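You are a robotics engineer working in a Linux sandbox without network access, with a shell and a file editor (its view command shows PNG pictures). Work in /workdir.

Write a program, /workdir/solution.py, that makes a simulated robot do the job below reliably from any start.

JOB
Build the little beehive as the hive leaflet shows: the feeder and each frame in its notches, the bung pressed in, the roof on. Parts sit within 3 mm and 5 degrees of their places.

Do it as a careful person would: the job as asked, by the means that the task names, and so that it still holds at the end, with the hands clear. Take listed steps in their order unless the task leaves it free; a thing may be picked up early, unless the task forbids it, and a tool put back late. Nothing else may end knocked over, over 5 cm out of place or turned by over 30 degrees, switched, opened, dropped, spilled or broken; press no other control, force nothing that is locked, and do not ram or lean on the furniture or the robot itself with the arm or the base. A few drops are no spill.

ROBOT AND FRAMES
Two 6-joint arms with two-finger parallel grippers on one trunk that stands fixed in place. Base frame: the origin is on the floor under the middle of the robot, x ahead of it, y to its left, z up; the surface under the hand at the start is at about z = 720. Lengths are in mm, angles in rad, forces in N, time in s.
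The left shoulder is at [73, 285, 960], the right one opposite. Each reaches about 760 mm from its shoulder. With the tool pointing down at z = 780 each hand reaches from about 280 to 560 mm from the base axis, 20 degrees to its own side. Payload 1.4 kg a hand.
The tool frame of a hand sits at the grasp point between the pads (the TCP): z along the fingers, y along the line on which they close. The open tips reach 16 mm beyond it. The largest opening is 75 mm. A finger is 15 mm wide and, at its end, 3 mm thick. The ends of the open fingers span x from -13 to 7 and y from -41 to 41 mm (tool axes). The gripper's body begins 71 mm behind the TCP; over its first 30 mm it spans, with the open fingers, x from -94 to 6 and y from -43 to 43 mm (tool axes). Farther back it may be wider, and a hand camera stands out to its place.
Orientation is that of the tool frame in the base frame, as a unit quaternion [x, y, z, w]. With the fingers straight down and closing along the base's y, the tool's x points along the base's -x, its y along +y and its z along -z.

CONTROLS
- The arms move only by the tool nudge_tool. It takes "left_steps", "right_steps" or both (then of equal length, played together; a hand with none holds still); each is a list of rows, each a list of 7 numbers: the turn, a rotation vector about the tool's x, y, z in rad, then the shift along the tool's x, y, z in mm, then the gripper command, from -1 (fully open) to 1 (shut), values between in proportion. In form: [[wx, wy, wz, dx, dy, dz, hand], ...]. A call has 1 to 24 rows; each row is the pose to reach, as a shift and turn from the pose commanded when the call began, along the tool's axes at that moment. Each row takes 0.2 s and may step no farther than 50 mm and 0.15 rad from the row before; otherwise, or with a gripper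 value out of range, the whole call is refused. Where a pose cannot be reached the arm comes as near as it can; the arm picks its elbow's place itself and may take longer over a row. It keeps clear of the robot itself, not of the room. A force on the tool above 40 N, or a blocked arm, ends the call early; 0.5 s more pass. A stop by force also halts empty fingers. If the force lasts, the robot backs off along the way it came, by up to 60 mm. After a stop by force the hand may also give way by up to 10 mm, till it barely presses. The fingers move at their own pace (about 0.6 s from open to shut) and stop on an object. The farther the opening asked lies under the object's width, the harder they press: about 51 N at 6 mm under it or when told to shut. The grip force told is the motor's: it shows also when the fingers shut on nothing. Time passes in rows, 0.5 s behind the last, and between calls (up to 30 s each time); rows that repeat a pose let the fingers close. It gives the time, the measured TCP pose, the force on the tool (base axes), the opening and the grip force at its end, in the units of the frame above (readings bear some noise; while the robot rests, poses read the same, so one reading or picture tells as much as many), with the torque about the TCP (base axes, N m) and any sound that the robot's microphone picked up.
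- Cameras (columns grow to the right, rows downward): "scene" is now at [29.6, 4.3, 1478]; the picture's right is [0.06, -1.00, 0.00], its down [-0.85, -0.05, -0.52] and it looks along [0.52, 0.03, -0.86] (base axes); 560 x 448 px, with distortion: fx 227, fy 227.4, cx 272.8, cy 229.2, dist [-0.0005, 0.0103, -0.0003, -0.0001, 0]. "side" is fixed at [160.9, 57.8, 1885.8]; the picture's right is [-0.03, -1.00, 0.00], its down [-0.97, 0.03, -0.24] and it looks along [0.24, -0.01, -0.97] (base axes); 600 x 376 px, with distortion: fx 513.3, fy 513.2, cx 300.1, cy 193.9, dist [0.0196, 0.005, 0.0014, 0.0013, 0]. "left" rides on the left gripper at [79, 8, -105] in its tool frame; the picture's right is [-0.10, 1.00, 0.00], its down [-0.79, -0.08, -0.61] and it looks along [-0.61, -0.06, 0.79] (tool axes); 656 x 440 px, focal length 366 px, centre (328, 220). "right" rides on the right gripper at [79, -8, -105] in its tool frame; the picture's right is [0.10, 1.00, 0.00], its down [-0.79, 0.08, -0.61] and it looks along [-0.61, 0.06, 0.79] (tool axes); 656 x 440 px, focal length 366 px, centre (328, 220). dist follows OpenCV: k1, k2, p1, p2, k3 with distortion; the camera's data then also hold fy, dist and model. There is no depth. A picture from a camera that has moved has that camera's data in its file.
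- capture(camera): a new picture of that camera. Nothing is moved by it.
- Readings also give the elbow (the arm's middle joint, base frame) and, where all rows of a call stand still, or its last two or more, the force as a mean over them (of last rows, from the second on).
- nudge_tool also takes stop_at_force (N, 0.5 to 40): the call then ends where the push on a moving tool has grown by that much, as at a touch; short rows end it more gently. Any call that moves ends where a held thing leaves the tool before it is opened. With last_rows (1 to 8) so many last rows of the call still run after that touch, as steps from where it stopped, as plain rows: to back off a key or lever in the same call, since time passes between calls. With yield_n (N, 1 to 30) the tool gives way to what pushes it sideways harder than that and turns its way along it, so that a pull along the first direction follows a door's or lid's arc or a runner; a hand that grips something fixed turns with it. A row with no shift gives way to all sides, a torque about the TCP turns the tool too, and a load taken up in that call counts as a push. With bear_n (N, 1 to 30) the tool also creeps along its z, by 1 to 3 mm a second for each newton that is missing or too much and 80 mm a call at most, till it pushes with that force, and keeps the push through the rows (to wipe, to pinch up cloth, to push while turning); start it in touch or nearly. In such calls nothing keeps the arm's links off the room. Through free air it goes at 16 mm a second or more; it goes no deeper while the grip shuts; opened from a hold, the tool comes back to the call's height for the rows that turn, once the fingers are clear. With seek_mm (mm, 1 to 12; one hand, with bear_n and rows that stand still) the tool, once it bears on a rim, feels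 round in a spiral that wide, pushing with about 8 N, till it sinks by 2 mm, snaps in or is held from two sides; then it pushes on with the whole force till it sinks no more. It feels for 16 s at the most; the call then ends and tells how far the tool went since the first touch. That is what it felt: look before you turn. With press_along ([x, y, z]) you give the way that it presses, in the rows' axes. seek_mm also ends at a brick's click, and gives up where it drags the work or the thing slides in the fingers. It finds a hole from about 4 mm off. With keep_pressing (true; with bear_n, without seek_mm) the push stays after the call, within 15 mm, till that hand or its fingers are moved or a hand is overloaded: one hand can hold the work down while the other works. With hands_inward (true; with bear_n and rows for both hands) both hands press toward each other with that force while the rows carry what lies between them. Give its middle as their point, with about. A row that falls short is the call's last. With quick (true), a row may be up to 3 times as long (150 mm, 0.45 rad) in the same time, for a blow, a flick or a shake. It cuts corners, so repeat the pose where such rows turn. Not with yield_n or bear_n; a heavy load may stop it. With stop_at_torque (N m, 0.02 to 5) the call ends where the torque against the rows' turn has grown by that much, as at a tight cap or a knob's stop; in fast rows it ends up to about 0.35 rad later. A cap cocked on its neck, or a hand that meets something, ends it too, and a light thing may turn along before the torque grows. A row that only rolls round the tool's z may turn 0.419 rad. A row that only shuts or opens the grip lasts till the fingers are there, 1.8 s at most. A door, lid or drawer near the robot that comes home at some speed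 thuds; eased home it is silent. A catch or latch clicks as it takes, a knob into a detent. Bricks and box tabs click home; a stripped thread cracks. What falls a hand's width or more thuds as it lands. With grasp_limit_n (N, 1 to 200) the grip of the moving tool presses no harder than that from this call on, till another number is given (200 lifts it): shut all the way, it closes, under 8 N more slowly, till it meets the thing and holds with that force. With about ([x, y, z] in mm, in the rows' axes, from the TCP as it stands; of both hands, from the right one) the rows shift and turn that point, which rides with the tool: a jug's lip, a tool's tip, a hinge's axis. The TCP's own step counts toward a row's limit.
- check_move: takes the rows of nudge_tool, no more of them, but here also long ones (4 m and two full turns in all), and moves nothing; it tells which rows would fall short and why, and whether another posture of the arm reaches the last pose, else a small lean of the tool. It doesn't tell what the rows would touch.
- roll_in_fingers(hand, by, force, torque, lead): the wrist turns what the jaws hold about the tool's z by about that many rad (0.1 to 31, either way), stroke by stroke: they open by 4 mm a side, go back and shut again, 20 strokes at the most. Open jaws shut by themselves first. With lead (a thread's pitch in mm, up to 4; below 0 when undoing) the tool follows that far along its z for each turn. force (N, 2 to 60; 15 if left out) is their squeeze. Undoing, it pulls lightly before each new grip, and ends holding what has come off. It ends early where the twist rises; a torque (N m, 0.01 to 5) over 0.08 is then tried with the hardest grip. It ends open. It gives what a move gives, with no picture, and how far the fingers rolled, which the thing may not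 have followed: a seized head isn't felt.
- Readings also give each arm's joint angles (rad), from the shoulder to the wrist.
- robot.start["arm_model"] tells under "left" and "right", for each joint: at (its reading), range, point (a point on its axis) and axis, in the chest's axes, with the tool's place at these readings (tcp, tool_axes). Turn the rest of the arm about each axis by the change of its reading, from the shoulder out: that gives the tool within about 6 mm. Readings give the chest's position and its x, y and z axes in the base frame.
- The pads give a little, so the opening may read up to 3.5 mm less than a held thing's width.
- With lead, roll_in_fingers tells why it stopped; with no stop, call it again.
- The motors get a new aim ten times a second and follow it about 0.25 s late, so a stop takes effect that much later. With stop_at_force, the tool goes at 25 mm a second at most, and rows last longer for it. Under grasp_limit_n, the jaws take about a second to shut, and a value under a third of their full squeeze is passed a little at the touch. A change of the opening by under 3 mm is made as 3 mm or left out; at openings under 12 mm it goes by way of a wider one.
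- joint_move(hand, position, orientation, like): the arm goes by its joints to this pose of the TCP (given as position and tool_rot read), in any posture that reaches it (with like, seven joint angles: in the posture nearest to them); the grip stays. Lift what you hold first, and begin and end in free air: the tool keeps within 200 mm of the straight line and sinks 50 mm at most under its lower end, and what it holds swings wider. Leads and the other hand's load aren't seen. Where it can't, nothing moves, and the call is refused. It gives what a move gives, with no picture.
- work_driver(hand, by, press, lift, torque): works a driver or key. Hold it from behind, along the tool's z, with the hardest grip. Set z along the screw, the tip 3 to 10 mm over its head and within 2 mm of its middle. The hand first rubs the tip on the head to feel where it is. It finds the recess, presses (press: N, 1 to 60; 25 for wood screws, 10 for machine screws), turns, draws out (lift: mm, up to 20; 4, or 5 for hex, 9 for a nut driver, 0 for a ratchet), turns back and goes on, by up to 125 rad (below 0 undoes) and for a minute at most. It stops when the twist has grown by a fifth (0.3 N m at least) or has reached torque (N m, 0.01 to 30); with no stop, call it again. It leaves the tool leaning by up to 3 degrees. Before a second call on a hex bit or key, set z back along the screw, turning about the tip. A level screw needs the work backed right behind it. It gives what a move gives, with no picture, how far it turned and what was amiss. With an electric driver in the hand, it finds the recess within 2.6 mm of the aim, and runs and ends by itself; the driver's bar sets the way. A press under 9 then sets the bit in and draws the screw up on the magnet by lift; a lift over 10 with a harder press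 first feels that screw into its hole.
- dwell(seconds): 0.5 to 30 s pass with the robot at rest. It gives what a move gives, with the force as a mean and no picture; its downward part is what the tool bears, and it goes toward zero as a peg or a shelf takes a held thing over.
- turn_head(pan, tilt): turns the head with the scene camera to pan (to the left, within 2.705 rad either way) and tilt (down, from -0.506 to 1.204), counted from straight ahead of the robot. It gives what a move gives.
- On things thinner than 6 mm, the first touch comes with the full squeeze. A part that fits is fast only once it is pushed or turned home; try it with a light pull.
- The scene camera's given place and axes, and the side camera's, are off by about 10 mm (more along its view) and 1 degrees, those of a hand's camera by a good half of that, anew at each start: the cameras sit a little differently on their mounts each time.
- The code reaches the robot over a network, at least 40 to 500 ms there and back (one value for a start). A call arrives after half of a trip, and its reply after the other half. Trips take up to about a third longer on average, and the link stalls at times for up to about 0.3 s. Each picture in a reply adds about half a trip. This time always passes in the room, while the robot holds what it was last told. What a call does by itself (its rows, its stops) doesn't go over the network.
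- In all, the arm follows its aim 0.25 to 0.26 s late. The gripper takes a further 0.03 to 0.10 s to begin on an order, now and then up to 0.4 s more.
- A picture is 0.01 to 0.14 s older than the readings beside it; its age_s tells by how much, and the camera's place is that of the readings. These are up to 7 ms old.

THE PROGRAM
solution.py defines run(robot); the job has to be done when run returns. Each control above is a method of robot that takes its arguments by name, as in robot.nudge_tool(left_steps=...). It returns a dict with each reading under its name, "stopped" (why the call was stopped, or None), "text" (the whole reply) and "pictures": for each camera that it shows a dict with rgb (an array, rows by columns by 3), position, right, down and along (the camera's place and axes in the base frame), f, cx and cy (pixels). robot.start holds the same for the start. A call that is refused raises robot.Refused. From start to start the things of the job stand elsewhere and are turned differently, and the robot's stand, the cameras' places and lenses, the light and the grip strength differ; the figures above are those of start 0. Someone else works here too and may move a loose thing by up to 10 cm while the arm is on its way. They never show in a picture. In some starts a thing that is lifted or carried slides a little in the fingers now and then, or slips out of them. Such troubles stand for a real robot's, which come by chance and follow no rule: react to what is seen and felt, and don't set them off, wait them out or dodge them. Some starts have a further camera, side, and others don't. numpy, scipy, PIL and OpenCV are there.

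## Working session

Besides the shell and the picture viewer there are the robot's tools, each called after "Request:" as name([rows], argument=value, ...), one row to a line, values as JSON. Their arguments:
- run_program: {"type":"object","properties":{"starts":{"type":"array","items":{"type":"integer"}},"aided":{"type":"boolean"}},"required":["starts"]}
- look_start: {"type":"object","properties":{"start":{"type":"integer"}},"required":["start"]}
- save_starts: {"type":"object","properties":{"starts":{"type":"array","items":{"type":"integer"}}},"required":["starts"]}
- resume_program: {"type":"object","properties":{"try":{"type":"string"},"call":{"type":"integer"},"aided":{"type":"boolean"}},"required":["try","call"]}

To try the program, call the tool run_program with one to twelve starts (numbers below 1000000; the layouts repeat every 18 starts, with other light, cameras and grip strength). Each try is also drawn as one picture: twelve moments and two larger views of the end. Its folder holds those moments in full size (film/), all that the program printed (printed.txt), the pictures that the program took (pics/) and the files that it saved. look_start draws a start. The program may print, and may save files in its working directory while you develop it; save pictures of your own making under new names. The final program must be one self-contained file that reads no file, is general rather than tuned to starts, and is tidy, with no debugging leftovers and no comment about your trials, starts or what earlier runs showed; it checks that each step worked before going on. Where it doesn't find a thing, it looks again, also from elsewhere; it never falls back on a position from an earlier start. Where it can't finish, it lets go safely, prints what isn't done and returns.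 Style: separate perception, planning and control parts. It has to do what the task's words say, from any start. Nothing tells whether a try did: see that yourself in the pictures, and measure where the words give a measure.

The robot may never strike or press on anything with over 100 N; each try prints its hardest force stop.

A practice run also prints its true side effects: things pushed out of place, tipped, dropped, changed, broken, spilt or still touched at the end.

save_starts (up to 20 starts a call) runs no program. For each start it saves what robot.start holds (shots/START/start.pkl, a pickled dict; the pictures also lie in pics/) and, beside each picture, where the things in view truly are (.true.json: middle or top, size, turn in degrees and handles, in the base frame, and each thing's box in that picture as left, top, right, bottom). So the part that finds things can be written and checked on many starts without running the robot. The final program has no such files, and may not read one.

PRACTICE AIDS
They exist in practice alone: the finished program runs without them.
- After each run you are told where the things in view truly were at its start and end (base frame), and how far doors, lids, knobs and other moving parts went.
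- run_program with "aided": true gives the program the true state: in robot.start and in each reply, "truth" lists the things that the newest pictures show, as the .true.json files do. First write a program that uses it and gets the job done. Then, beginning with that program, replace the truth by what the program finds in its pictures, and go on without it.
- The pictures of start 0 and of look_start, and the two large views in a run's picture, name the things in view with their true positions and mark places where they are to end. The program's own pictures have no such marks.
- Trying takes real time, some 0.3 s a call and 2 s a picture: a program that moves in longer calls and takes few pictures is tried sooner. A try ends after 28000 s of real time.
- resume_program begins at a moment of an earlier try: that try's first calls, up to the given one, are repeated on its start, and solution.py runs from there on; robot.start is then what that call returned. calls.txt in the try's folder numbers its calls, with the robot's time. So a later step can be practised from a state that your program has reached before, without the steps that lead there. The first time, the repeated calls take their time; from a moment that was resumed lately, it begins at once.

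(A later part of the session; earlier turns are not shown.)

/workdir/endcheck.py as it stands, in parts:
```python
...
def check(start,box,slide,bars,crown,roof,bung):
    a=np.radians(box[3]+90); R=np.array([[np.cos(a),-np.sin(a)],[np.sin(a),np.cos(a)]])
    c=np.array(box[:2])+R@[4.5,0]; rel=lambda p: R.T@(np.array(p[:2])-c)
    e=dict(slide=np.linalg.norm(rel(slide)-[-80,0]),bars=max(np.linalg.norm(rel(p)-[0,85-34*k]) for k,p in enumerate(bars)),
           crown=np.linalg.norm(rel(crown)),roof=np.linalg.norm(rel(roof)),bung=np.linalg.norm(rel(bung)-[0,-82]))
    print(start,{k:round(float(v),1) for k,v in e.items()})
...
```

Request:
run_program(starts=[199,201,203,205,206,210])

```text
start 199: the program ran to its end; ended at 939 s after 437 calls; force stops 0; side effects: none; picture: runs/040_start199/film.png
truly, at the start (base frame, mm): hive box middle [450.0, 330.0, 782.0], turned -87.0 degrees; entrance slide middle [463.0, -539.0, 725.0], turned 79.0 degrees; comb frame middle [458.0, -190.0, 776.0], turned -90.0 degrees; comb frame middle [458.0, -224.0, 776.0], turned -90.0 degrees; comb frame middle [458.0, -258.0, 776.0], turned -90.0 degrees; comb frame middle [458.0, -292.0, 776.0], turned -90.0 degrees; comb frame middle [458.0, -326.0, 776.0], turned -90.0 degrees; syrup feeder middle [480.0, -453.0, 770.0], turned 117.0 degrees; crown board middle [620.0, -290.0, 743.0], turned -90.0 degrees; hive roof middle [718.0, 397.0, 762.0], turned 51.0 degrees; cork bung middle [356.0, -493.0, 731.0], turned -112.0 degrees; bottled pears jar middle [243.0, -725.0, 683.0], turned -155.0 degrees; bottled gherkins jar middle [129.0, -729.0, 683.0], turned -166.0 degrees; hive floor middle [545.0, 0.0, 739.0], turned -90.0 degrees; bottled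 plums jar middle [486.0, -720.0, 1003.0], turned 168.0 degrees; bottled pears jar middle [364.0, -725.0, 683.0], turned 162.0 degrees
truly, at the end (base frame, mm): hive box middle [562.0, -1.0, 802.0], turned -90.0 degrees; entrance slide middle [486.0, 0.0, 788.0], turned -90.0 degrees; comb frame middle [567.0, 85.0, 812.0], turned 90.0 degrees; comb frame middle [567.0, 51.0, 812.0], turned -90.0 degrees; comb frame middle [566.0, 16.0, 812.0], turned -90.0 degrees; comb frame middle [566.0, -18.0, 812.0], turned -90.0 degrees; comb frame middle [566.0, -52.0, 812.0], turned -90.0 degrees; syrup feeder middle [566.0, -86.0, 812.0], turned 89.0 degrees; crown board middle [565.0, -2.0, 868.0], turned -91.0 degrees; hive roof middle [566.0, 0.0, 878.0], turned -91.0 degrees; cork bung middle [564.0, -84.0, 868.0], turned -10.0 degrees; bottled ratatouille jar middle [122.0, -721.0, 1003.0], turned -166.0 degrees; bottled plums jar middle [363.0, -720.0, 1003.0], turned -176.0 degrees; bottled plums jar middle [486.0, -720.0, 1003.0], turned 168.0 degrees
The hive is built.

start 201: the program ran to its end; ended at 1035 s after 459 calls; force stops 0; side effects: none; picture: runs/040_start201/film.png
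truly, at the start (base frame, mm): hive box middle [305.0, 473.0, 782.0], turned 73.0 degrees; entrance slide middle [419.0, -412.0, 728.0], turned -3.0 degrees; comb frame middle [334.0, -129.0, 776.0], turned -91.0 degrees; comb frame middle [334.0, -163.0, 776.0], turned -91.0 degrees; comb frame middle [333.0, -197.0, 776.0], turned -91.0 degrees; comb frame middle [333.0, -231.0, 776.0], turned -91.0 degrees; comb frame middle [333.0, -265.0, 776.0], turned -91.0 degrees; syrup feeder middle [332.0, -299.0, 776.0], turned -91.0 degrees; crown board middle [495.0, -230.0, 743.0], turned -91.0 degrees; hive roof middle [555.0, 420.0, 760.0], turned 94.0 degrees; cork bung middle [242.0, -464.0, 731.0], turned 63.0 degrees; hive floor middle [395.0, 50.0, 739.0], turned -90.0 degrees; frame board middle [415.0, -260.0, 767.0], turned -91.0 degrees; bottled plums jar middle [336.0, -670.0, 1003.0], turned 168.0 degrees; bottled plums jar middle [213.0, -670.0, 1003.0], turned -176.0 degrees; hive box board middle [388.0, 375.0, 725.0], turned -91.0 degrees
truly, at the end (base frame, mm): hive box middle [412.0, 50.0, 802.0], turned -90.0 degrees; entrance slide middle [336.0, 50.0, 788.0], turned -90.0 degrees; comb frame middle [417.0, 135.0, 812.0], turned -89.0 degrees; comb frame middle [416.0, 100.0, 812.0], turned 90.0 degrees; comb frame middle [416.0, 66.0, 812.0], turned -90.0 degrees; comb frame middle [417.0, 33.0, 812.0], turned -90.0 degrees; comb frame middle [417.0, -2.0, 812.0], turned -90.0 degrees; syrup feeder middle [417.0, -36.0, 812.0], turned -90.0 degrees; crown board middle [416.0, 50.0, 868.0], turned -90.0 degrees; hive roof middle [415.0, 51.0, 878.0], turned -90.0 degrees; cork bung middle [416.0, -32.0, 868.0], turned -147.0 degrees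; bottled plums jar middle [213.0, -670.0, 1003.0], turned -176.0 degrees; bottled plums jar middle [336.0, -670.0, 1003.0], turned 168.0 degrees
The hive is built.

start 203: the program ran to its end; ended at 940 s after 422 calls; force stops 0; side effects: none; picture: runs/040_start203/film.png
truly, at the start (base frame, mm): hive box middle [393.0, 348.0, 782.0], turned -91.0 degrees; entrance slide middle [371.0, -523.0, 725.0], turned 166.0 degrees; comb frame middle [445.0, -193.0, 776.0], turned -91.0 degrees; comb frame middle [444.0, -227.0, 776.0], turned -91.0 degrees; comb frame middle [443.0, -261.0, 776.0], turned -91.0 degrees; comb frame middle [443.0, -295.0, 776.0], turned -91.0 degrees; comb frame middle [442.0, -329.0, 776.0], turned -91.0 degrees; syrup feeder middle [540.0, -517.0, 766.0], turned -176.0 degrees; crown board middle [666.0, -336.0, 743.0], turned -5.0 degrees; hive roof middle [632.0, 374.0, 763.0], turned 164.0 degrees; cork bung middle [646.0, -185.0, 741.0], turned -10.0 degrees; bottled plums jar middle [313.0, -720.0, 1003.0], turned -176.0 degrees; bottled plums jar middle [436.0, -720.0, 1003.0], turned 168.0 degrees; bottled ratatouille jar middle [72.0, -721.0, 1003.0], turned -166.0 degrees; bottled pears jar middle [314.0, -725.0, 683.0], turned 162.0 degrees; bottled pears jar middle [193.0, -725.0, 683.0], turned -155.0 degrees
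truly, at the end (base frame, mm): hive box middle [512.0, 0.0, 802.0], turned -90.0 degrees; entrance slide middle [436.0, 0.0, 788.0], turned -90.0 degrees; comb frame middle [516.0, 85.0, 812.0], turned -90.0 degrees; comb frame middle [516.0, 51.0, 812.0], turned -90.0 degrees; comb frame middle [517.0, 16.0, 812.0], turned -90.0 degrees; comb frame middle [516.0, -18.0, 812.0], turned -90.0 degrees; comb frame middle [517.0, -52.0, 812.0], turned -90.0 degrees; syrup feeder middle [517.0, -86.0, 812.0], turned -90.0 degrees; crown board middle [517.0, 0.0, 868.0], turned -90.0 degrees; hive roof middle [517.0, 0.0, 878.0], turned 89.0 degrees; cork bung middle [517.0, -82.0, 868.0], turned -6.0 degrees; bottled plums jar middle [313.0, -720.0, 1003.0], turned -176.0 degrees; bottled ratatouille jar middle [72.0, -721.0, 1003.0], turned -166.0 degrees; bottled plums jar middle [436.0, -720.0, 1003.0], turned 168.0 degrees
The hive is built.

start 205: the program ran to its end; ended at 881 s after 448 calls; force stops 0; side effects: none; picture: runs/040_start205/film.png
truly, at the start (base frame, mm): hive box middle [337.0, 337.0, 782.0], turned -89.0 degrees; entrance slide middle [302.0, -547.0, 725.0], turned 146.0 degrees; comb frame middle [358.0, -190.0, 776.0], turned -90.0 degrees; comb frame middle [358.0, -224.0, 776.0], turned -90.0 degrees; comb frame middle [358.0, -258.0, 776.0], turned -90.0 degrees; comb frame middle [358.0, -292.0, 776.0], turned -90.0 degrees; comb frame middle [358.0, -326.0, 776.0], turned -90.0 degrees; syrup feeder middle [496.0, -513.0, 760.0], turned 120.0 degrees; crown board middle [520.0, -290.0, 743.0], turned -90.0 degrees; hive roof middle [559.0, 428.0, 760.0], turned 123.0 degrees; cork bung middle [262.0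, -397.0, 731.0], turned 51.0 degrees; hive floor middle [445.0, 0.0, 739.0], turned -90.0 degrees; frame board middle [440.0, -320.0, 767.0], turned -90.0 degrees; bottled plums jar middle [263.0, -720.0, 1003.0], turned -176.0 degrees; bottled plums jar middle [386.0, -720.0, 1003.0], turned 168.0 degrees
truly, at the end (base frame, mm): hive box middle [460.0, 0.0, 802.0], turned -90.0 degrees; entrance slide middle [385.0, -1.0, 788.0], turned -90.0 degrees; comb frame middle [465.0, 85.0, 812.0], turned 90.0 degrees; comb frame middle [465.0, 51.0, 812.0], turned -90.0 degrees; comb frame middle [466.0, 17.0, 812.0], turned -90.0 degrees; comb frame middle [466.0, -17.0, 812.0], turned -90.0 degrees; comb frame middle [466.0, -51.0, 812.0], turned -90.0 degrees; syrup feeder middle [466.0, -85.0, 812.0], turned 90.0 degrees; crown board middle [466.0, 0.0, 868.0], turned -89.0 degrees; hive roof middle [465.0, 2.0, 878.0], turned 90.0 degrees; cork bung middle [467.0, -82.0, 868.0], turned -55.0 degrees; bottled plums jar middle [263.0, -720.0, 1003.0], turned -176.0 degrees; bottled ratatouille jar middle [22.0, -721.0, 1003.0], turned -166.0 degrees; bottled plums jar middle [386.0, -720.0, 1003.0], turned 168.0 degrees
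The hive is built.

start 206: the program ran to its end; ended at 1020 s after 491 calls; force stops 0; side effects: none; picture: runs/040_start206/film.png
truly, at the start (base frame, mm): hive box middle [398.0, 427.0, 782.0], turned -104.0 degrees; entrance slide middle [388.0, -454.0, 728.0], turned 15.0 degrees; comb frame middle [455.0, -149.0, 776.0], turned -88.0 degrees; comb frame middle [456.0, -183.0, 776.0], turned -88.0 degrees; comb frame middle [457.0, -217.0, 776.0], turned -88.0 degrees; comb frame middle [459.0, -250.0, 776.0], turned -88.0 degrees; comb frame middle [460.0, -284.0, 776.0], turned -88.0 degrees; syrup feeder middle [461.0, -318.0, 776.0], turned -88.0 degrees; crown board middle [643.0, -265.0, 743.0], turned 99.0 degrees; hive roof middle [677.0, 453.0, 762.0], turned 58.0 degrees; cork bung middle [380.0, -362.0, 733.0], turned 3.0 degrees; bottled plums jar middle [363.0, -670.0, 1003.0], turned -176.0 degrees; bottled plums jar middle [486.0, -670.0, 1003.0], turned 168.0 degrees; hive floor middle [545.0, 50.0, 739.0], turned -90.0 degrees; bottled pears jar middle [243.0, -675.0, 683.0], turned -155.0 degrees; bottled gherkins jar middle [129.0, -679.0, 683.0], turned -166.0 degrees
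truly, at the end (base frame, mm): hive box middle [561.0, 50.0, 802.0], turned -90.0 degrees; entrance slide middle [486.0, 49.0, 788.0], turned -90.0 degrees; comb frame middle [565.0, 135.0, 812.0], turned 90.0 degrees; comb frame middle [566.0, 102.0, 812.0], turned 90.0 degrees; comb frame middle [566.0, 67.0, 812.0], turned -90.0 degrees; comb frame middle [567.0, 34.0, 812.0], turned -90.0 degrees; comb frame middle [566.0, -1.0, 812.0], turned -90.0 degrees; syrup feeder middle [566.0, -35.0, 812.0], turned -90.0 degrees; crown board middle [565.0, 50.0, 868.0], turned -91.0 degrees; hive roof middle [565.0, 50.0, 878.0], turned -90.0 degrees; cork bung middle [565.0, -32.0, 868.0], turned 33.0 degrees; bottled plums jar middle [363.0, -670.0, 1003.0], turned -176.0 degrees; bottled ratatouille jar middle [122.0, -671.0, 1003.0], turned -166.0 degrees; bottled plums jar middle [486.0, -670.0, 1003.0], turned 168.0 degrees
The hive is built.

start 210: the program ran to its end; ended at 937 s after 460 calls; force stops 0; side effects: none; picture: runs/040_start210/film.png
truly, at the start (base frame, mm): hive box middle [260.0, 382.0, 782.0], turned 88.0 degrees; entrance slide middle [470.0, -136.0, 735.0], turned -73.0 degrees; comb frame middle [308.0, -140.0, 776.0], turned -90.0 degrees; comb frame middle [308.0, -174.0, 776.0], turned -90.0 degrees; comb frame middle [308.0, -208.0, 776.0], turned -90.0 degrees; comb frame middle [308.0, -242.0, 776.0], turned -90.0 degrees; comb frame middle [308.0, -276.0, 776.0], turned -90.0 degrees; syrup feeder middle [308.0, -310.0, 776.0], turned -90.0 degrees; crown board middle [498.0, -340.0, 743.0], turned -63.0 degrees; hive roof middle [524.0, 394.0, 763.0], turned 170.0 degrees; cork bung middle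 [210.0, -401.0, 731.0], turned 104.0 degrees; frame board middle [390.0, -270.0, 767.0], turned -90.0 degrees; hive floor middle [395.0, 50.0, 739.0], turned -90.0 degrees; bottled plums jar middle [336.0, -670.0, 1003.0], turned 168.0 degrees; bottled pears jar middle [331.0, -676.0, 683.0], turned -160.0 degrees; hive leaflet middle [682.0, 38.0, 853.0], turned -87.0 degrees
truly, at the end (base frame, mm): hive box middle [411.0, 49.0, 802.0], turned -90.0 degrees; entrance slide middle [335.0, 50.0, 788.0], turned -90.0 degrees; comb frame middle [416.0, 135.0, 812.0], turned -90.0 degrees; comb frame middle [416.0, 101.0, 812.0], turned 90.0 degrees; comb frame middle [416.0, 67.0, 812.0], turned 90.0 degrees; comb frame middle [416.0, 33.0, 812.0], turned -90.0 degrees; comb frame middle [416.0, -2.0, 812.0], turned -90.0 degrees; syrup feeder middle [416.0, -36.0, 812.0], turned -91.0 degrees; crown board middle [416.0, 49.0, 868.0], turned -90.0 degrees; hive roof middle [415.0, 51.0, 878.0], turned 89.0 degrees; cork bung middle [415.0, -33.0, 868.0], turned -69.0 degrees; bottled plums jar middle [336.0, -670.0, 1003.0], turned 168.0 degrees
The hive is built.
```

```bash
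cd /workdir && python -c "
from endcheck import check
check(199,(562,-1,802,-90),(486,0),[(567,85),(567,51),(566,16),(566,-18),(566,-52),(566,-86)],(565,-2),(566,0),(564,-84))
check(201,(412,50,802,-90),(336,50),[(417,135),(416,100),(416,66),(417,33),(417,-2),(417,-36)],(416,50),(415,51),(416,-32))
check(203,(512,0,802,-90),(436,0),[(516,85),(516,51),(517,16),(516,-18),(517,-52),(517,-86)],(517,0),(517,0),(517,-82))
check(205,(460,0,802,-90),(385,-1),[(465,85),(465,51),(466,17),(466,-17),(466,-51),(466,-85)],(466,0),(465,2),(467,-82))
check(206,(561,50,802,-90),(486,49),[(565,135),(566,102),(566,67),(567,34),(566,-1),(566,-35)],(565,50),(565,50),(565,-32))
check(210,(411,49,802,-90),(335,50),[(416,135),(416,101),(416,67),(416,33),(416,-2),(416,-36)],(416,49),(415,51),(415,-33))
"; for d in runs/040_*; do echo == $d; cat $d/printed.txt; ls $d | head; done
```

```text
199 {'slide': 1.1, 'bars': 1.1, 'crown': 1.8, 'roof': 1.1, 'bung': 2.7}
201 {'slide': 0.5, 'bars': 1.1, 'crown': 0.5, 'roof': 1.8, 'bung': 0.5}
203 {'slide': 0.5, 'bars': 1.1, 'crown': 0.5, 'roof': 0.5, 'bung': 0.5}
205 {'slide': 1.1, 'bars': 1.5, 'crown': 1.5, 'roof': 2.1, 'bung': 2.5}
206 {'slide': 1.1, 'bars': 1.8, 'crown': 0.5, 'roof': 0.5, 'bung': 0.5}
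210 {'slide': 1.1, 'bars': 1.1, 'crown': 0.5, 'roof': 2.1, 'bung': 0.5}
== runs/040_start199
The hive is built.
calls.txt
film
film.png
pics
printed.txt
solution.py
== runs/040_start201
The hive is built.
calls.txt
film
film.png
pics
printed.txt
solution.py
== runs/040_start203
The hive is built.
calls.txt
film
film.png
pics
printed.txt
solution.py
== runs/040_start205
The hive is built.
calls.txt
film
film.png
pics
printed.txt
solution.py
== runs/040_start206
The hive is built.
calls.txt
film
film.png
pics
printed.txt
solution.py
== runs/040_start210
The hive is built.
calls.txt
film
film.png
pics
printed.txt
solution.py
```

View /workdir/runs/040_start199/film.png

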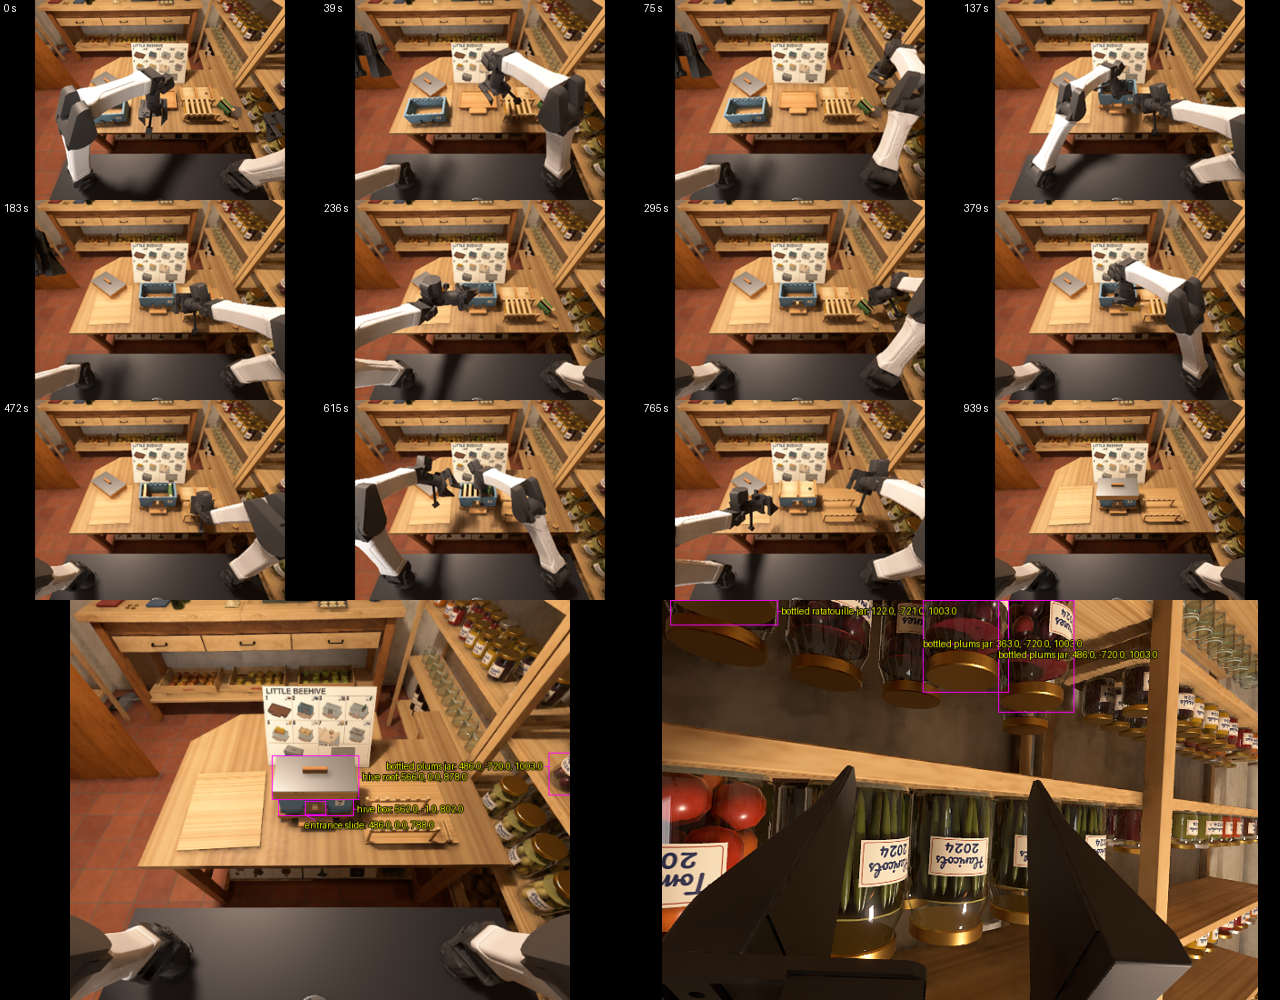

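```bash
cd /workdir && head -5 runs/040_start199/calls.txt | cut -c1-300; for d in runs/039_* runs/040_*; do echo == $d; grep -n -i -E "left the|slip|thud|stopped|leaves|refus" $d/calls.txt | cut -c1-260 | head -12; done
```

```text
1 3.4 s nudge_tool
2 6.6 s nudge_tool
3 9.4 s nudge_tool
4 9.8 s capture
5 23.7 s nudge_tool
== runs/039_start179
== runs/039_start180
== runs/039_start182
== runs/039_start184
== runs/039_start186
== runs/039_start190
== runs/040_start199
== runs/040_start201
== runs/040_start203
== runs/040_start205
== runs/040_start206
== runs/040_start210
```

Request:
run_program(starts=[207,209,211,212,213,214])

```text
start 207: the program ran to its end; ended at 931 s after 447 calls; force stops 0; side effects: none; picture: runs/041_start207/film.png
truly, at the start (base frame, mm): hive box middle [359.0, 386.0, 782.0], turned -90.0 degrees; entrance slide middle [292.0, -436.0, 728.0], turned -84.0 degrees; comb frame middle [378.0, -136.0, 776.0], turned -92.0 degrees; comb frame middle [376.0, -170.0, 776.0], turned -92.0 degrees; comb frame middle [375.0, -204.0, 776.0], turned -92.0 degrees; comb frame middle [374.0, -238.0, 776.0], turned -92.0 degrees; comb frame middle [373.0, -272.0, 776.0], turned -92.0 degrees; syrup feeder middle [416.0, -481.0, 760.0], turned -110.0 degrees; crown board middle [536.0, -241.0, 743.0], turned -92.0 degrees; hive roof middle [594.0, 437.0, 763.0], turned -40.0 degrees; cork bung middle [260.0, -277.0, 731.0], turned 112.0 degrees; frame board middle [455.0, -268.0, 767.0], turned -92.0 degrees; hive floor middle [445.0, 50.0, 739.0], turned -90.0 degrees; hive box board middle [456.0, 386.0, 725.0], turned -90.0 degrees
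truly, at the end (base frame, mm): hive box middle [461.0, 50.0, 802.0], turned -90.0 degrees; entrance slide middle [386.0, 49.0, 788.0], turned -90.0 degrees; comb frame middle [466.0, 134.0, 812.0], turned -90.0 degrees; comb frame middle [467.0, 101.0, 812.0], turned -90.0 degrees; comb frame middle [467.0, 66.0, 812.0], turned -90.0 degrees; comb frame middle [466.0, 32.0, 812.0], turned -90.0 degrees; comb frame middle [466.0, -1.0, 812.0], turned -90.0 degrees; syrup feeder middle [467.0, -36.0, 812.0], turned -90.0 degrees; crown board middle [467.0, 49.0, 868.0], turned -90.0 degrees; hive roof middle [465.0, 49.0, 878.0], turned -90.0 degrees; cork bung middle [467.0, -33.0, 868.0], turned 137.0 degrees; bottled plums jar middle [263.0, -670.0, 1003.0], turned -176.0 degrees; bottled plums jar middle [386.0, -670.0, 1003.0], turned 168.0 degrees; bottled ratatouille jar middle [22.0, -671.0, 1003.0], turned -166.0 degrees
The hive is built.

start 209: the program ran to its end; ended at 989 s after 423 calls; force stops 0; side effects: none; picture: runs/041_start209/film.png
truly, at the start (base frame, mm): hive box middle [323.0, 353.0, 782.0], turned -78.0 degrees; entrance slide middle [391.0, -477.0, 743.0], turned 102.0 degrees; comb frame middle [358.0, -240.0, 776.0], turned -90.0 degrees; comb frame middle [358.0, -274.0, 776.0], turned -90.0 degrees; comb frame middle [358.0, -308.0, 776.0], turned -90.0 degrees; comb frame middle [358.0, -342.0, 776.0], turned -90.0 degrees; comb frame middle [358.0, -376.0, 776.0], turned -90.0 degrees; syrup feeder middle [283.0, -154.0, 760.0], turned 134.0 degrees; crown board middle [520.0, -340.0, 743.0], turned -90.0 degrees; hive roof middle [579.0, 358.0, 762.0], turned -114.0 degrees; cork bung middle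 [339.0, -539.0, 733.0], turned 98.0 degrees; frame board middle [440.0, -370.0, 767.0], turned -90.0 degrees; hive floor middle [445.0, -50.0, 739.0], turned -90.0 degrees; hive box board middle [428.0, 282.0, 725.0], turned -90.0 degrees; bottled pears jar middle [381.0, -776.0, 683.0], turned -160.0 degrees; bottled pears jar middle [264.0, -775.0, 683.0], turned 162.0 degrees
truly, at the end (base frame, mm): hive box middle [461.0, -50.0, 802.0], turned -90.0 degrees; entrance slide middle [386.0, -50.0, 788.0], turned -90.0 degrees; comb frame middle [466.0, 35.0, 812.0], turned -90.0 degrees; comb frame middle [466.0, 1.0, 812.0], turned -90.0 degrees; comb frame middle [466.0, -33.0, 812.0], turned -90.0 degrees; comb frame middle [466.0, -67.0, 812.0], turned -90.0 degrees; comb frame middle [466.0, -101.0, 812.0], turned -90.0 degrees; syrup feeder middle [466.0, -135.0, 812.0], turned 90.0 degrees; crown board middle [467.0, -49.0, 868.0], turned -90.0 degrees; hive roof middle [466.0, -48.0, 878.0], turned 89.0 degrees; cork bung middle [467.0, -131.0, 868.0], turned -111.0 degrees
The hive is built.

start 211: the program ran to its end; ended at 1025 s after 496 calls; force stops 0; side effects: none; picture: runs/041_start211/film.png
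truly, at the start (base frame, mm): hive box middle [263.0, 393.0, 782.0], turned -95.0 degrees; entrance slide middle [380.0, -504.0, 725.0], turned 167.0 degrees; comb frame middle [311.0, -133.0, 776.0], turned -89.0 degrees; comb frame middle [312.0, -167.0, 776.0], turned -89.0 degrees; comb frame middle [313.0, -201.0, 776.0], turned -89.0 degrees; comb frame middle [313.0, -235.0, 776.0], turned -89.0 degrees; comb frame middle [314.0, -269.0, 776.0], turned -89.0 degrees; syrup feeder middle [201.0, -277.0, 760.0], turned -165.0 degrees; crown board middle [527.0, -281.0, 743.0], turned 177.0 degrees; hive roof middle [505.0, 443.0, 761.0], turned -91.0 degrees; cork bung middle [438.0, -397.0, 741.0], turned 119.0 degrees; hive floor middle [395.0, 50.0, 739.0], turned -90.0 degrees; frame board middle [396.0, -261.0, 767.0], turned -89.0 degrees; bottled plums jar middle [336.0, -670.0, 1003.0], turned 168.0 degrees; bottled plums jar middle [213.0, -670.0, 1003.0], turned -176.0 degrees; hive box board middle [384.0, 374.0, 725.0], turned -90.0 degrees
truly, at the end (base frame, mm): hive box middle [411.0, 51.0, 802.0], turned -90.0 degrees; entrance slide middle [336.0, 51.0, 788.0], turned -90.0 degrees; comb frame middle [417.0, 136.0, 812.0], turned -90.0 degrees; comb frame middle [417.0, 102.0, 812.0], turned 90.0 degrees; comb frame middle [417.0, 68.0, 812.0], turned 90.0 degrees; comb frame middle [416.0, 33.0, 812.0], turned -90.0 degrees; comb frame middle [417.0, -1.0, 812.0], turned -90.0 degrees; syrup feeder middle [417.0, -34.0, 812.0], turned 89.0 degrees; crown board middle [416.0, 51.0, 868.0], turned -90.0 degrees; hive roof middle [416.0, 52.0, 878.0], turned 89.0 degrees; cork bung middle [416.0, -31.0, 868.0], turned 178.0 degrees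; bottled plums jar middle [336.0, -670.0, 1003.0], turned 168.0 degrees; bottled plums jar middle [213.0, -670.0, 1003.0], turned -176.0 degrees
The hive is built.

start 212: the program ran to its end; ended at 1072 s after 460 calls; force stops 0; side effects: none; picture: runs/041_start212/film.png
truly, at the start (base frame, mm): hive box middle [391.0, 333.0, 782.0], turned -97.0 degrees; entrance slide middle [515.0, -541.0, 725.0], turned -95.0 degrees; comb frame middle [408.0, -190.0, 776.0], turned -90.0 degrees; comb frame middle [408.0, -224.0, 776.0], turned -90.0 degrees; comb frame middle [408.0, -258.0, 776.0], turned -90.0 degrees; comb frame middle [408.0, -292.0, 776.0], turned -90.0 degrees; comb frame middle [408.0, -326.0, 776.0], turned -90.0 degrees; syrup feeder middle [399.0, -542.0, 760.0], turned -172.0 degrees; crown board middle [585.0, -350.0, 743.0], turned 90.0 degrees; hive roof middle [641.0, 375.0, 763.0], turned -26.0 degrees; cork bung middle [307.0, -246.0, 731.0], turned 152.0 degrees; frame board middle [490.0, -320.0, 767.0], turned -90.0 degrees; hive floor middle [495.0, 0.0, 739.0], turned -90.0 degrees; hive box board middle [487.0, 322.0, 725.0], turned -97.0 degrees
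truly, at the end (base frame, mm): hive box middle [511.0, 0.0, 802.0], turned -90.0 degrees; entrance slide middle [436.0, 0.0, 788.0], turned -90.0 degrees; comb frame middle [516.0, 84.0, 812.0], turned -90.0 degrees; comb frame middle [516.0, 51.0, 812.0], turned -90.0 degrees; comb frame middle [517.0, 17.0, 812.0], turned -90.0 degrees; comb frame middle [516.0, -18.0, 812.0], turned -90.0 degrees; comb frame middle [516.0, -52.0, 812.0], turned -90.0 degrees; syrup feeder middle [516.0, -86.0, 812.0], turned -90.0 degrees; crown board middle [515.0, 0.0, 868.0], turned -90.0 degrees; hive roof middle [515.0, -1.0, 878.0], turned -90.0 degrees; cork bung middle [515.0, -82.0, 868.0], turned 162.0 degrees; bottled plums jar middle [313.0, -720.0, 1003.0], turned -176.0 degrees; bottled plums jar middle [436.0, -720.0, 1003.0], turned 168.0 degrees; bottled ratatouille jar middle [72.0, -721.0, 1003.0], turned -166.0 degrees
The hive is built.

start 213: the program ran to its end; ended at 1281 s after 540 calls; force stops 0; side effects: none; picture: runs/041_start213/film.png
truly, at the start (base frame, mm): hive box middle [326.0, 328.0, 782.0], turned -89.0 degrees; entrance slide middle [279.0, -357.0, 728.0], turned -74.0 degrees; comb frame middle [344.0, -210.0, 776.0], turned -81.0 degrees; comb frame middle [349.0, -244.0, 776.0], turned -81.0 degrees; comb frame middle [355.0, -277.0, 776.0], turned -81.0 degrees; comb frame middle [360.0, -311.0, 776.0], turned -81.0 degrees; comb frame middle [366.0, -344.0, 776.0], turned -81.0 degrees; syrup feeder middle [370.0, -572.0, 732.0], turned 126.0 degrees; crown board middle [547.0, -315.0, 743.0], turned 92.0 degrees; hive roof middle [533.0, 395.0, 762.0], turned -95.0 degrees; cork bung middle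 [382.0, -414.0, 741.0], turned -105.0 degrees; hive floor middle [445.0, 0.0, 739.0], turned -90.0 degrees; frame board middle [446.0, -325.0, 767.0], turned -81.0 degrees; hive box board middle [423.0, 330.0, 725.0], turned -89.0 degrees; bottled plums jar middle [263.0, -720.0, 1003.0], turned -176.0 degrees; bottled plums jar middle [386.0, -720.0, 1003.0], turned 168.0 degrees
truly, at the end (base frame, mm): hive box middle [461.0, 0.0, 802.0], turned -90.0 degrees; entrance slide middle [386.0, 0.0, 788.0], turned -90.0 degrees; comb frame middle [466.0, 85.0, 812.0], turned 90.0 degrees; comb frame middle [465.0, 50.0, 812.0], turned -90.0 degrees; comb frame middle [467.0, 17.0, 812.0], turned -90.0 degrees; comb frame middle [466.0, -17.0, 812.0], turned -90.0 degrees; comb frame middle [467.0, -51.0, 812.0], turned -90.0 degrees; syrup feeder middle [467.0, -85.0, 812.0], turned -91.0 degrees; crown board middle [467.0, 0.0, 868.0], turned -91.0 degrees; hive roof middle [466.0, 2.0, 878.0], turned 90.0 degrees; cork bung middle [466.0, -82.0, 868.0], turned -8.0 degrees; bottled plums jar middle [263.0, -720.0, 1003.0], turned -176.0 degrees; bottled ratatouille jar middle [22.0, -721.0, 1003.0], turned -166.0 degrees; bottled plums jar middle [386.0, -720.0, 1003.0], turned 168.0 degrees
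The hive is built.

start 214: the program ran to its end; ended at 898 s after 432 calls; force stops 0; side effects: none; picture: runs/041_start214/film.png
truly, at the start (base frame, mm): hive box middle [343.0, 382.0, 782.0], turned -94.0 degrees; entrance slide middle [334.0, -441.0, 728.0], turned -65.0 degrees; comb frame middle [375.0, -129.0, 776.0], turned -93.0 degrees; comb frame middle [373.0, -163.0, 776.0], turned -93.0 degrees; comb frame middle [371.0, -197.0, 776.0], turned -93.0 degrees; comb frame middle [369.0, -231.0, 776.0], turned -93.0 degrees; comb frame middle [368.0, -265.0, 776.0], turned -93.0 degrees; syrup feeder middle [257.0, -227.0, 760.0], turned 7.0 degrees; crown board middle [531.0, -238.0, 743.0], turned -93.0 degrees; hive roof middle [530.0, 370.0, 763.0], turned -94.0 degrees; cork bung middle [380.0, -315.0, 741.0], turned 38.0 degrees; frame board middle [450.0, -263.0, 767.0], turned -93.0 degrees; hive floor middle [445.0, 50.0, 739.0], turned -90.0 degrees
truly, at the end (base frame, mm): hive box middle [462.0, 49.0, 802.0], turned -90.0 degrees; entrance slide middle [386.0, 49.0, 788.0], turned -90.0 degrees; comb frame middle [465.0, 134.0, 812.0], turned -90.0 degrees; comb frame middle [467.0, 101.0, 812.0], turned -90.0 degrees; comb frame middle [467.0, 67.0, 812.0], turned -90.0 degrees; comb frame middle [467.0, 32.0, 812.0], turned -90.0 degrees; comb frame middle [467.0, -1.0, 812.0], turned -90.0 degrees; syrup feeder middle [467.0, -36.0, 812.0], turned -90.0 degrees; crown board middle [467.0, 50.0, 868.0], turned -90.0 degrees; hive roof middle [466.0, 51.0, 878.0], turned 90.0 degrees; cork bung middle [467.0, -32.0, 868.0], turned 87.0 degrees; bottled plums jar middle [263.0, -670.0, 1003.0],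 turned -176.0 degrees; bottled plums jar middle [386.0, -670.0, 1003.0], turned 168.0 degrees; bottled ratatouille jar middle [22.0, -671.0, 1003.0], turned -166.0 degrees
Trouble: the right arm was stopped in row 9 (right hand): the held thing left the tool; the commanded pose is now the measured one.
The hive is built.
```

```bash
cd /workdir && python -c "
from endcheck import check
check(207,(461,50,802,-90),(386,49),[(466,134),(467,101),(467,66),(466,32),(466,-1),(467,-36)],(467,49),(465,49),(467,-33))
check(209,(461,-50,802,-90),(386,-50),[(466,35),(466,1),(466,-33),(466,-67),(466,-101),(466,-135)],(467,-49),(466,-48),(467,-131))
check(211,(411,51,802,-90),(336,51),[(417,136),(417,102),(417,68),(416,33),(417,-1),(417,-34)],(416,51),(416,52),(416,-31))
check(212,(511,0,802,-90),(436,0),[(516,84),(516,51),(517,17),(516,-18),(516,-52),(516,-86)],(515,0),(515,-1),(515,-82))
check(213,(461,0,802,-90),(386,0),[(466,85),(465,50),(467,17),(466,-17),(467,-51),(467,-85)],(467,0),(466,2),(466,-82))
check(214,(462,49,802,-90),(386,49),[(465,134),(467,101),(467,67),(467,32),(467,-1),(467,-36)],(467,50),(466,51),(467,-32))
"; for d in runs/039_* runs/040_* runs/041_*; do echo == $d; cat $d/printed.txt; cmp $d/solution.py solution.py; done; grep -n -E "open\(|np\.load|imread|imwrite|pickle|truth" solution.py; python -m py_compile solution.py && echo ok
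```

```text
207 {'slide': 1.1, 'bars': 1.8, 'crown': 1.8, 'roof': 1.1, 'bung': 1.8}
209 {'slide': 0.5, 'bars': 0.5, 'crown': 1.8, 'roof': 2.1, 'bung': 1.8}
211 {'slide': 0.5, 'bars': 1.8, 'crown': 0.5, 'roof': 1.1, 'bung': 0.5}
212 {'slide': 0.5, 'bars': 1.5, 'crown': 0.5, 'roof': 1.1, 'bung': 0.5}
213 {'slide': 0.5, 'bars': 1.5, 'crown': 1.5, 'roof': 2.1, 'bung': 0.5}
214 {'slide': 0.5, 'bars': 1.5, 'crown': 1.1, 'roof': 2.1, 'bung': 1.1}
== runs/039_start179
Trouble: the right arm was stopped in row 6 (right hand): the held thing left the tool; the commanded pose is now the measured one.
The hive is built.
== runs/039_start180
The hive is built.
== runs/039_start182
The hive is built.
== runs/039_start184
Trouble: the right arm was stopped in row 5 (right hand): the held thing left the tool; the commanded pose is now the measured one.
The hive is built.
== runs/039_start186
The hive is built.
== runs/039_start190
The hive is built.
== runs/040_start199
The hive is built.
== runs/040_start201
The hive is built.
== runs/040_start203
The hive is built.
== runs/040_start205
The hive is built.
== runs/040_start206
The hive is built.
== runs/040_start210
The hive is built.
== runs/041_start207
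The hive is built.
== runs/041_start209
The hive is built.
== runs/041_start211
The hive is built.
== runs/041_start212
The hive is built.
== runs/041_start213
The hive is built.
== runs/041_start214
Trouble: the right arm was stopped in row 9 (right hand): the held thing left the tool; the commanded pose is now the measured one.
The hive is built.
ok
```

View /workdir/runs/041_start214/film.png

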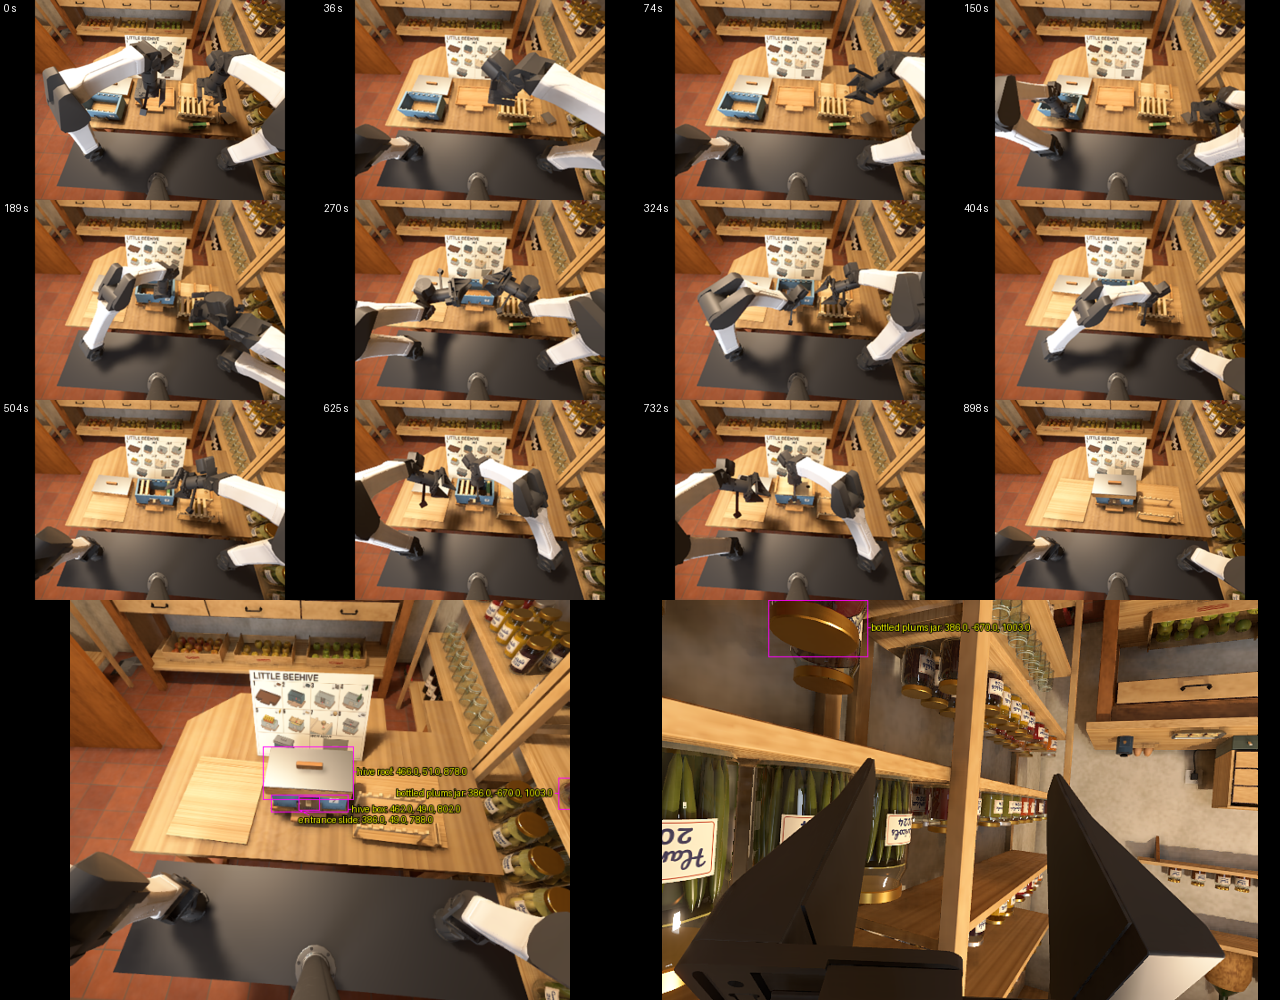

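View /workdir/runs/041_start213/film.png

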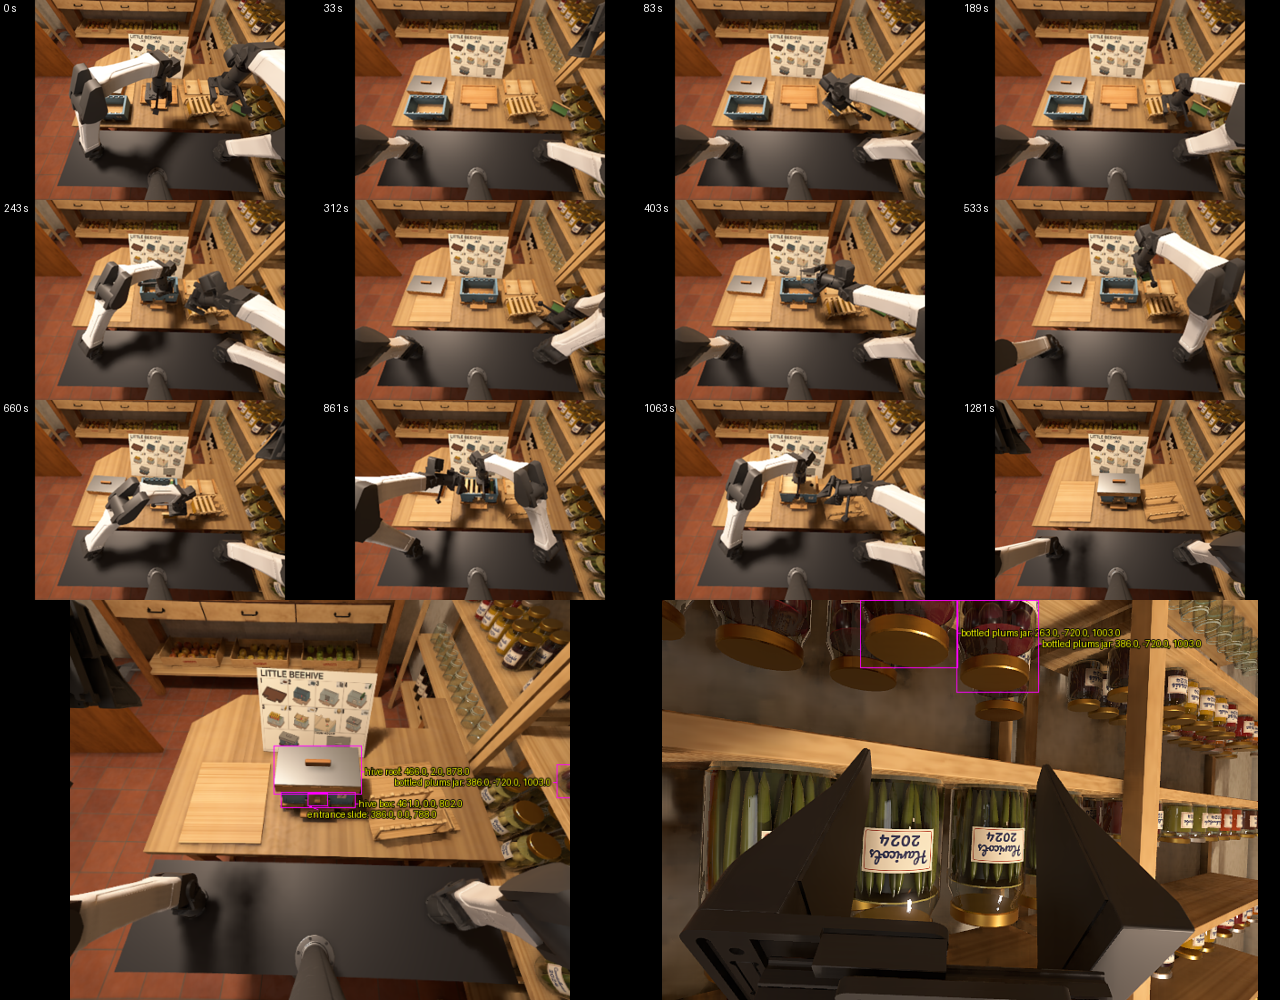

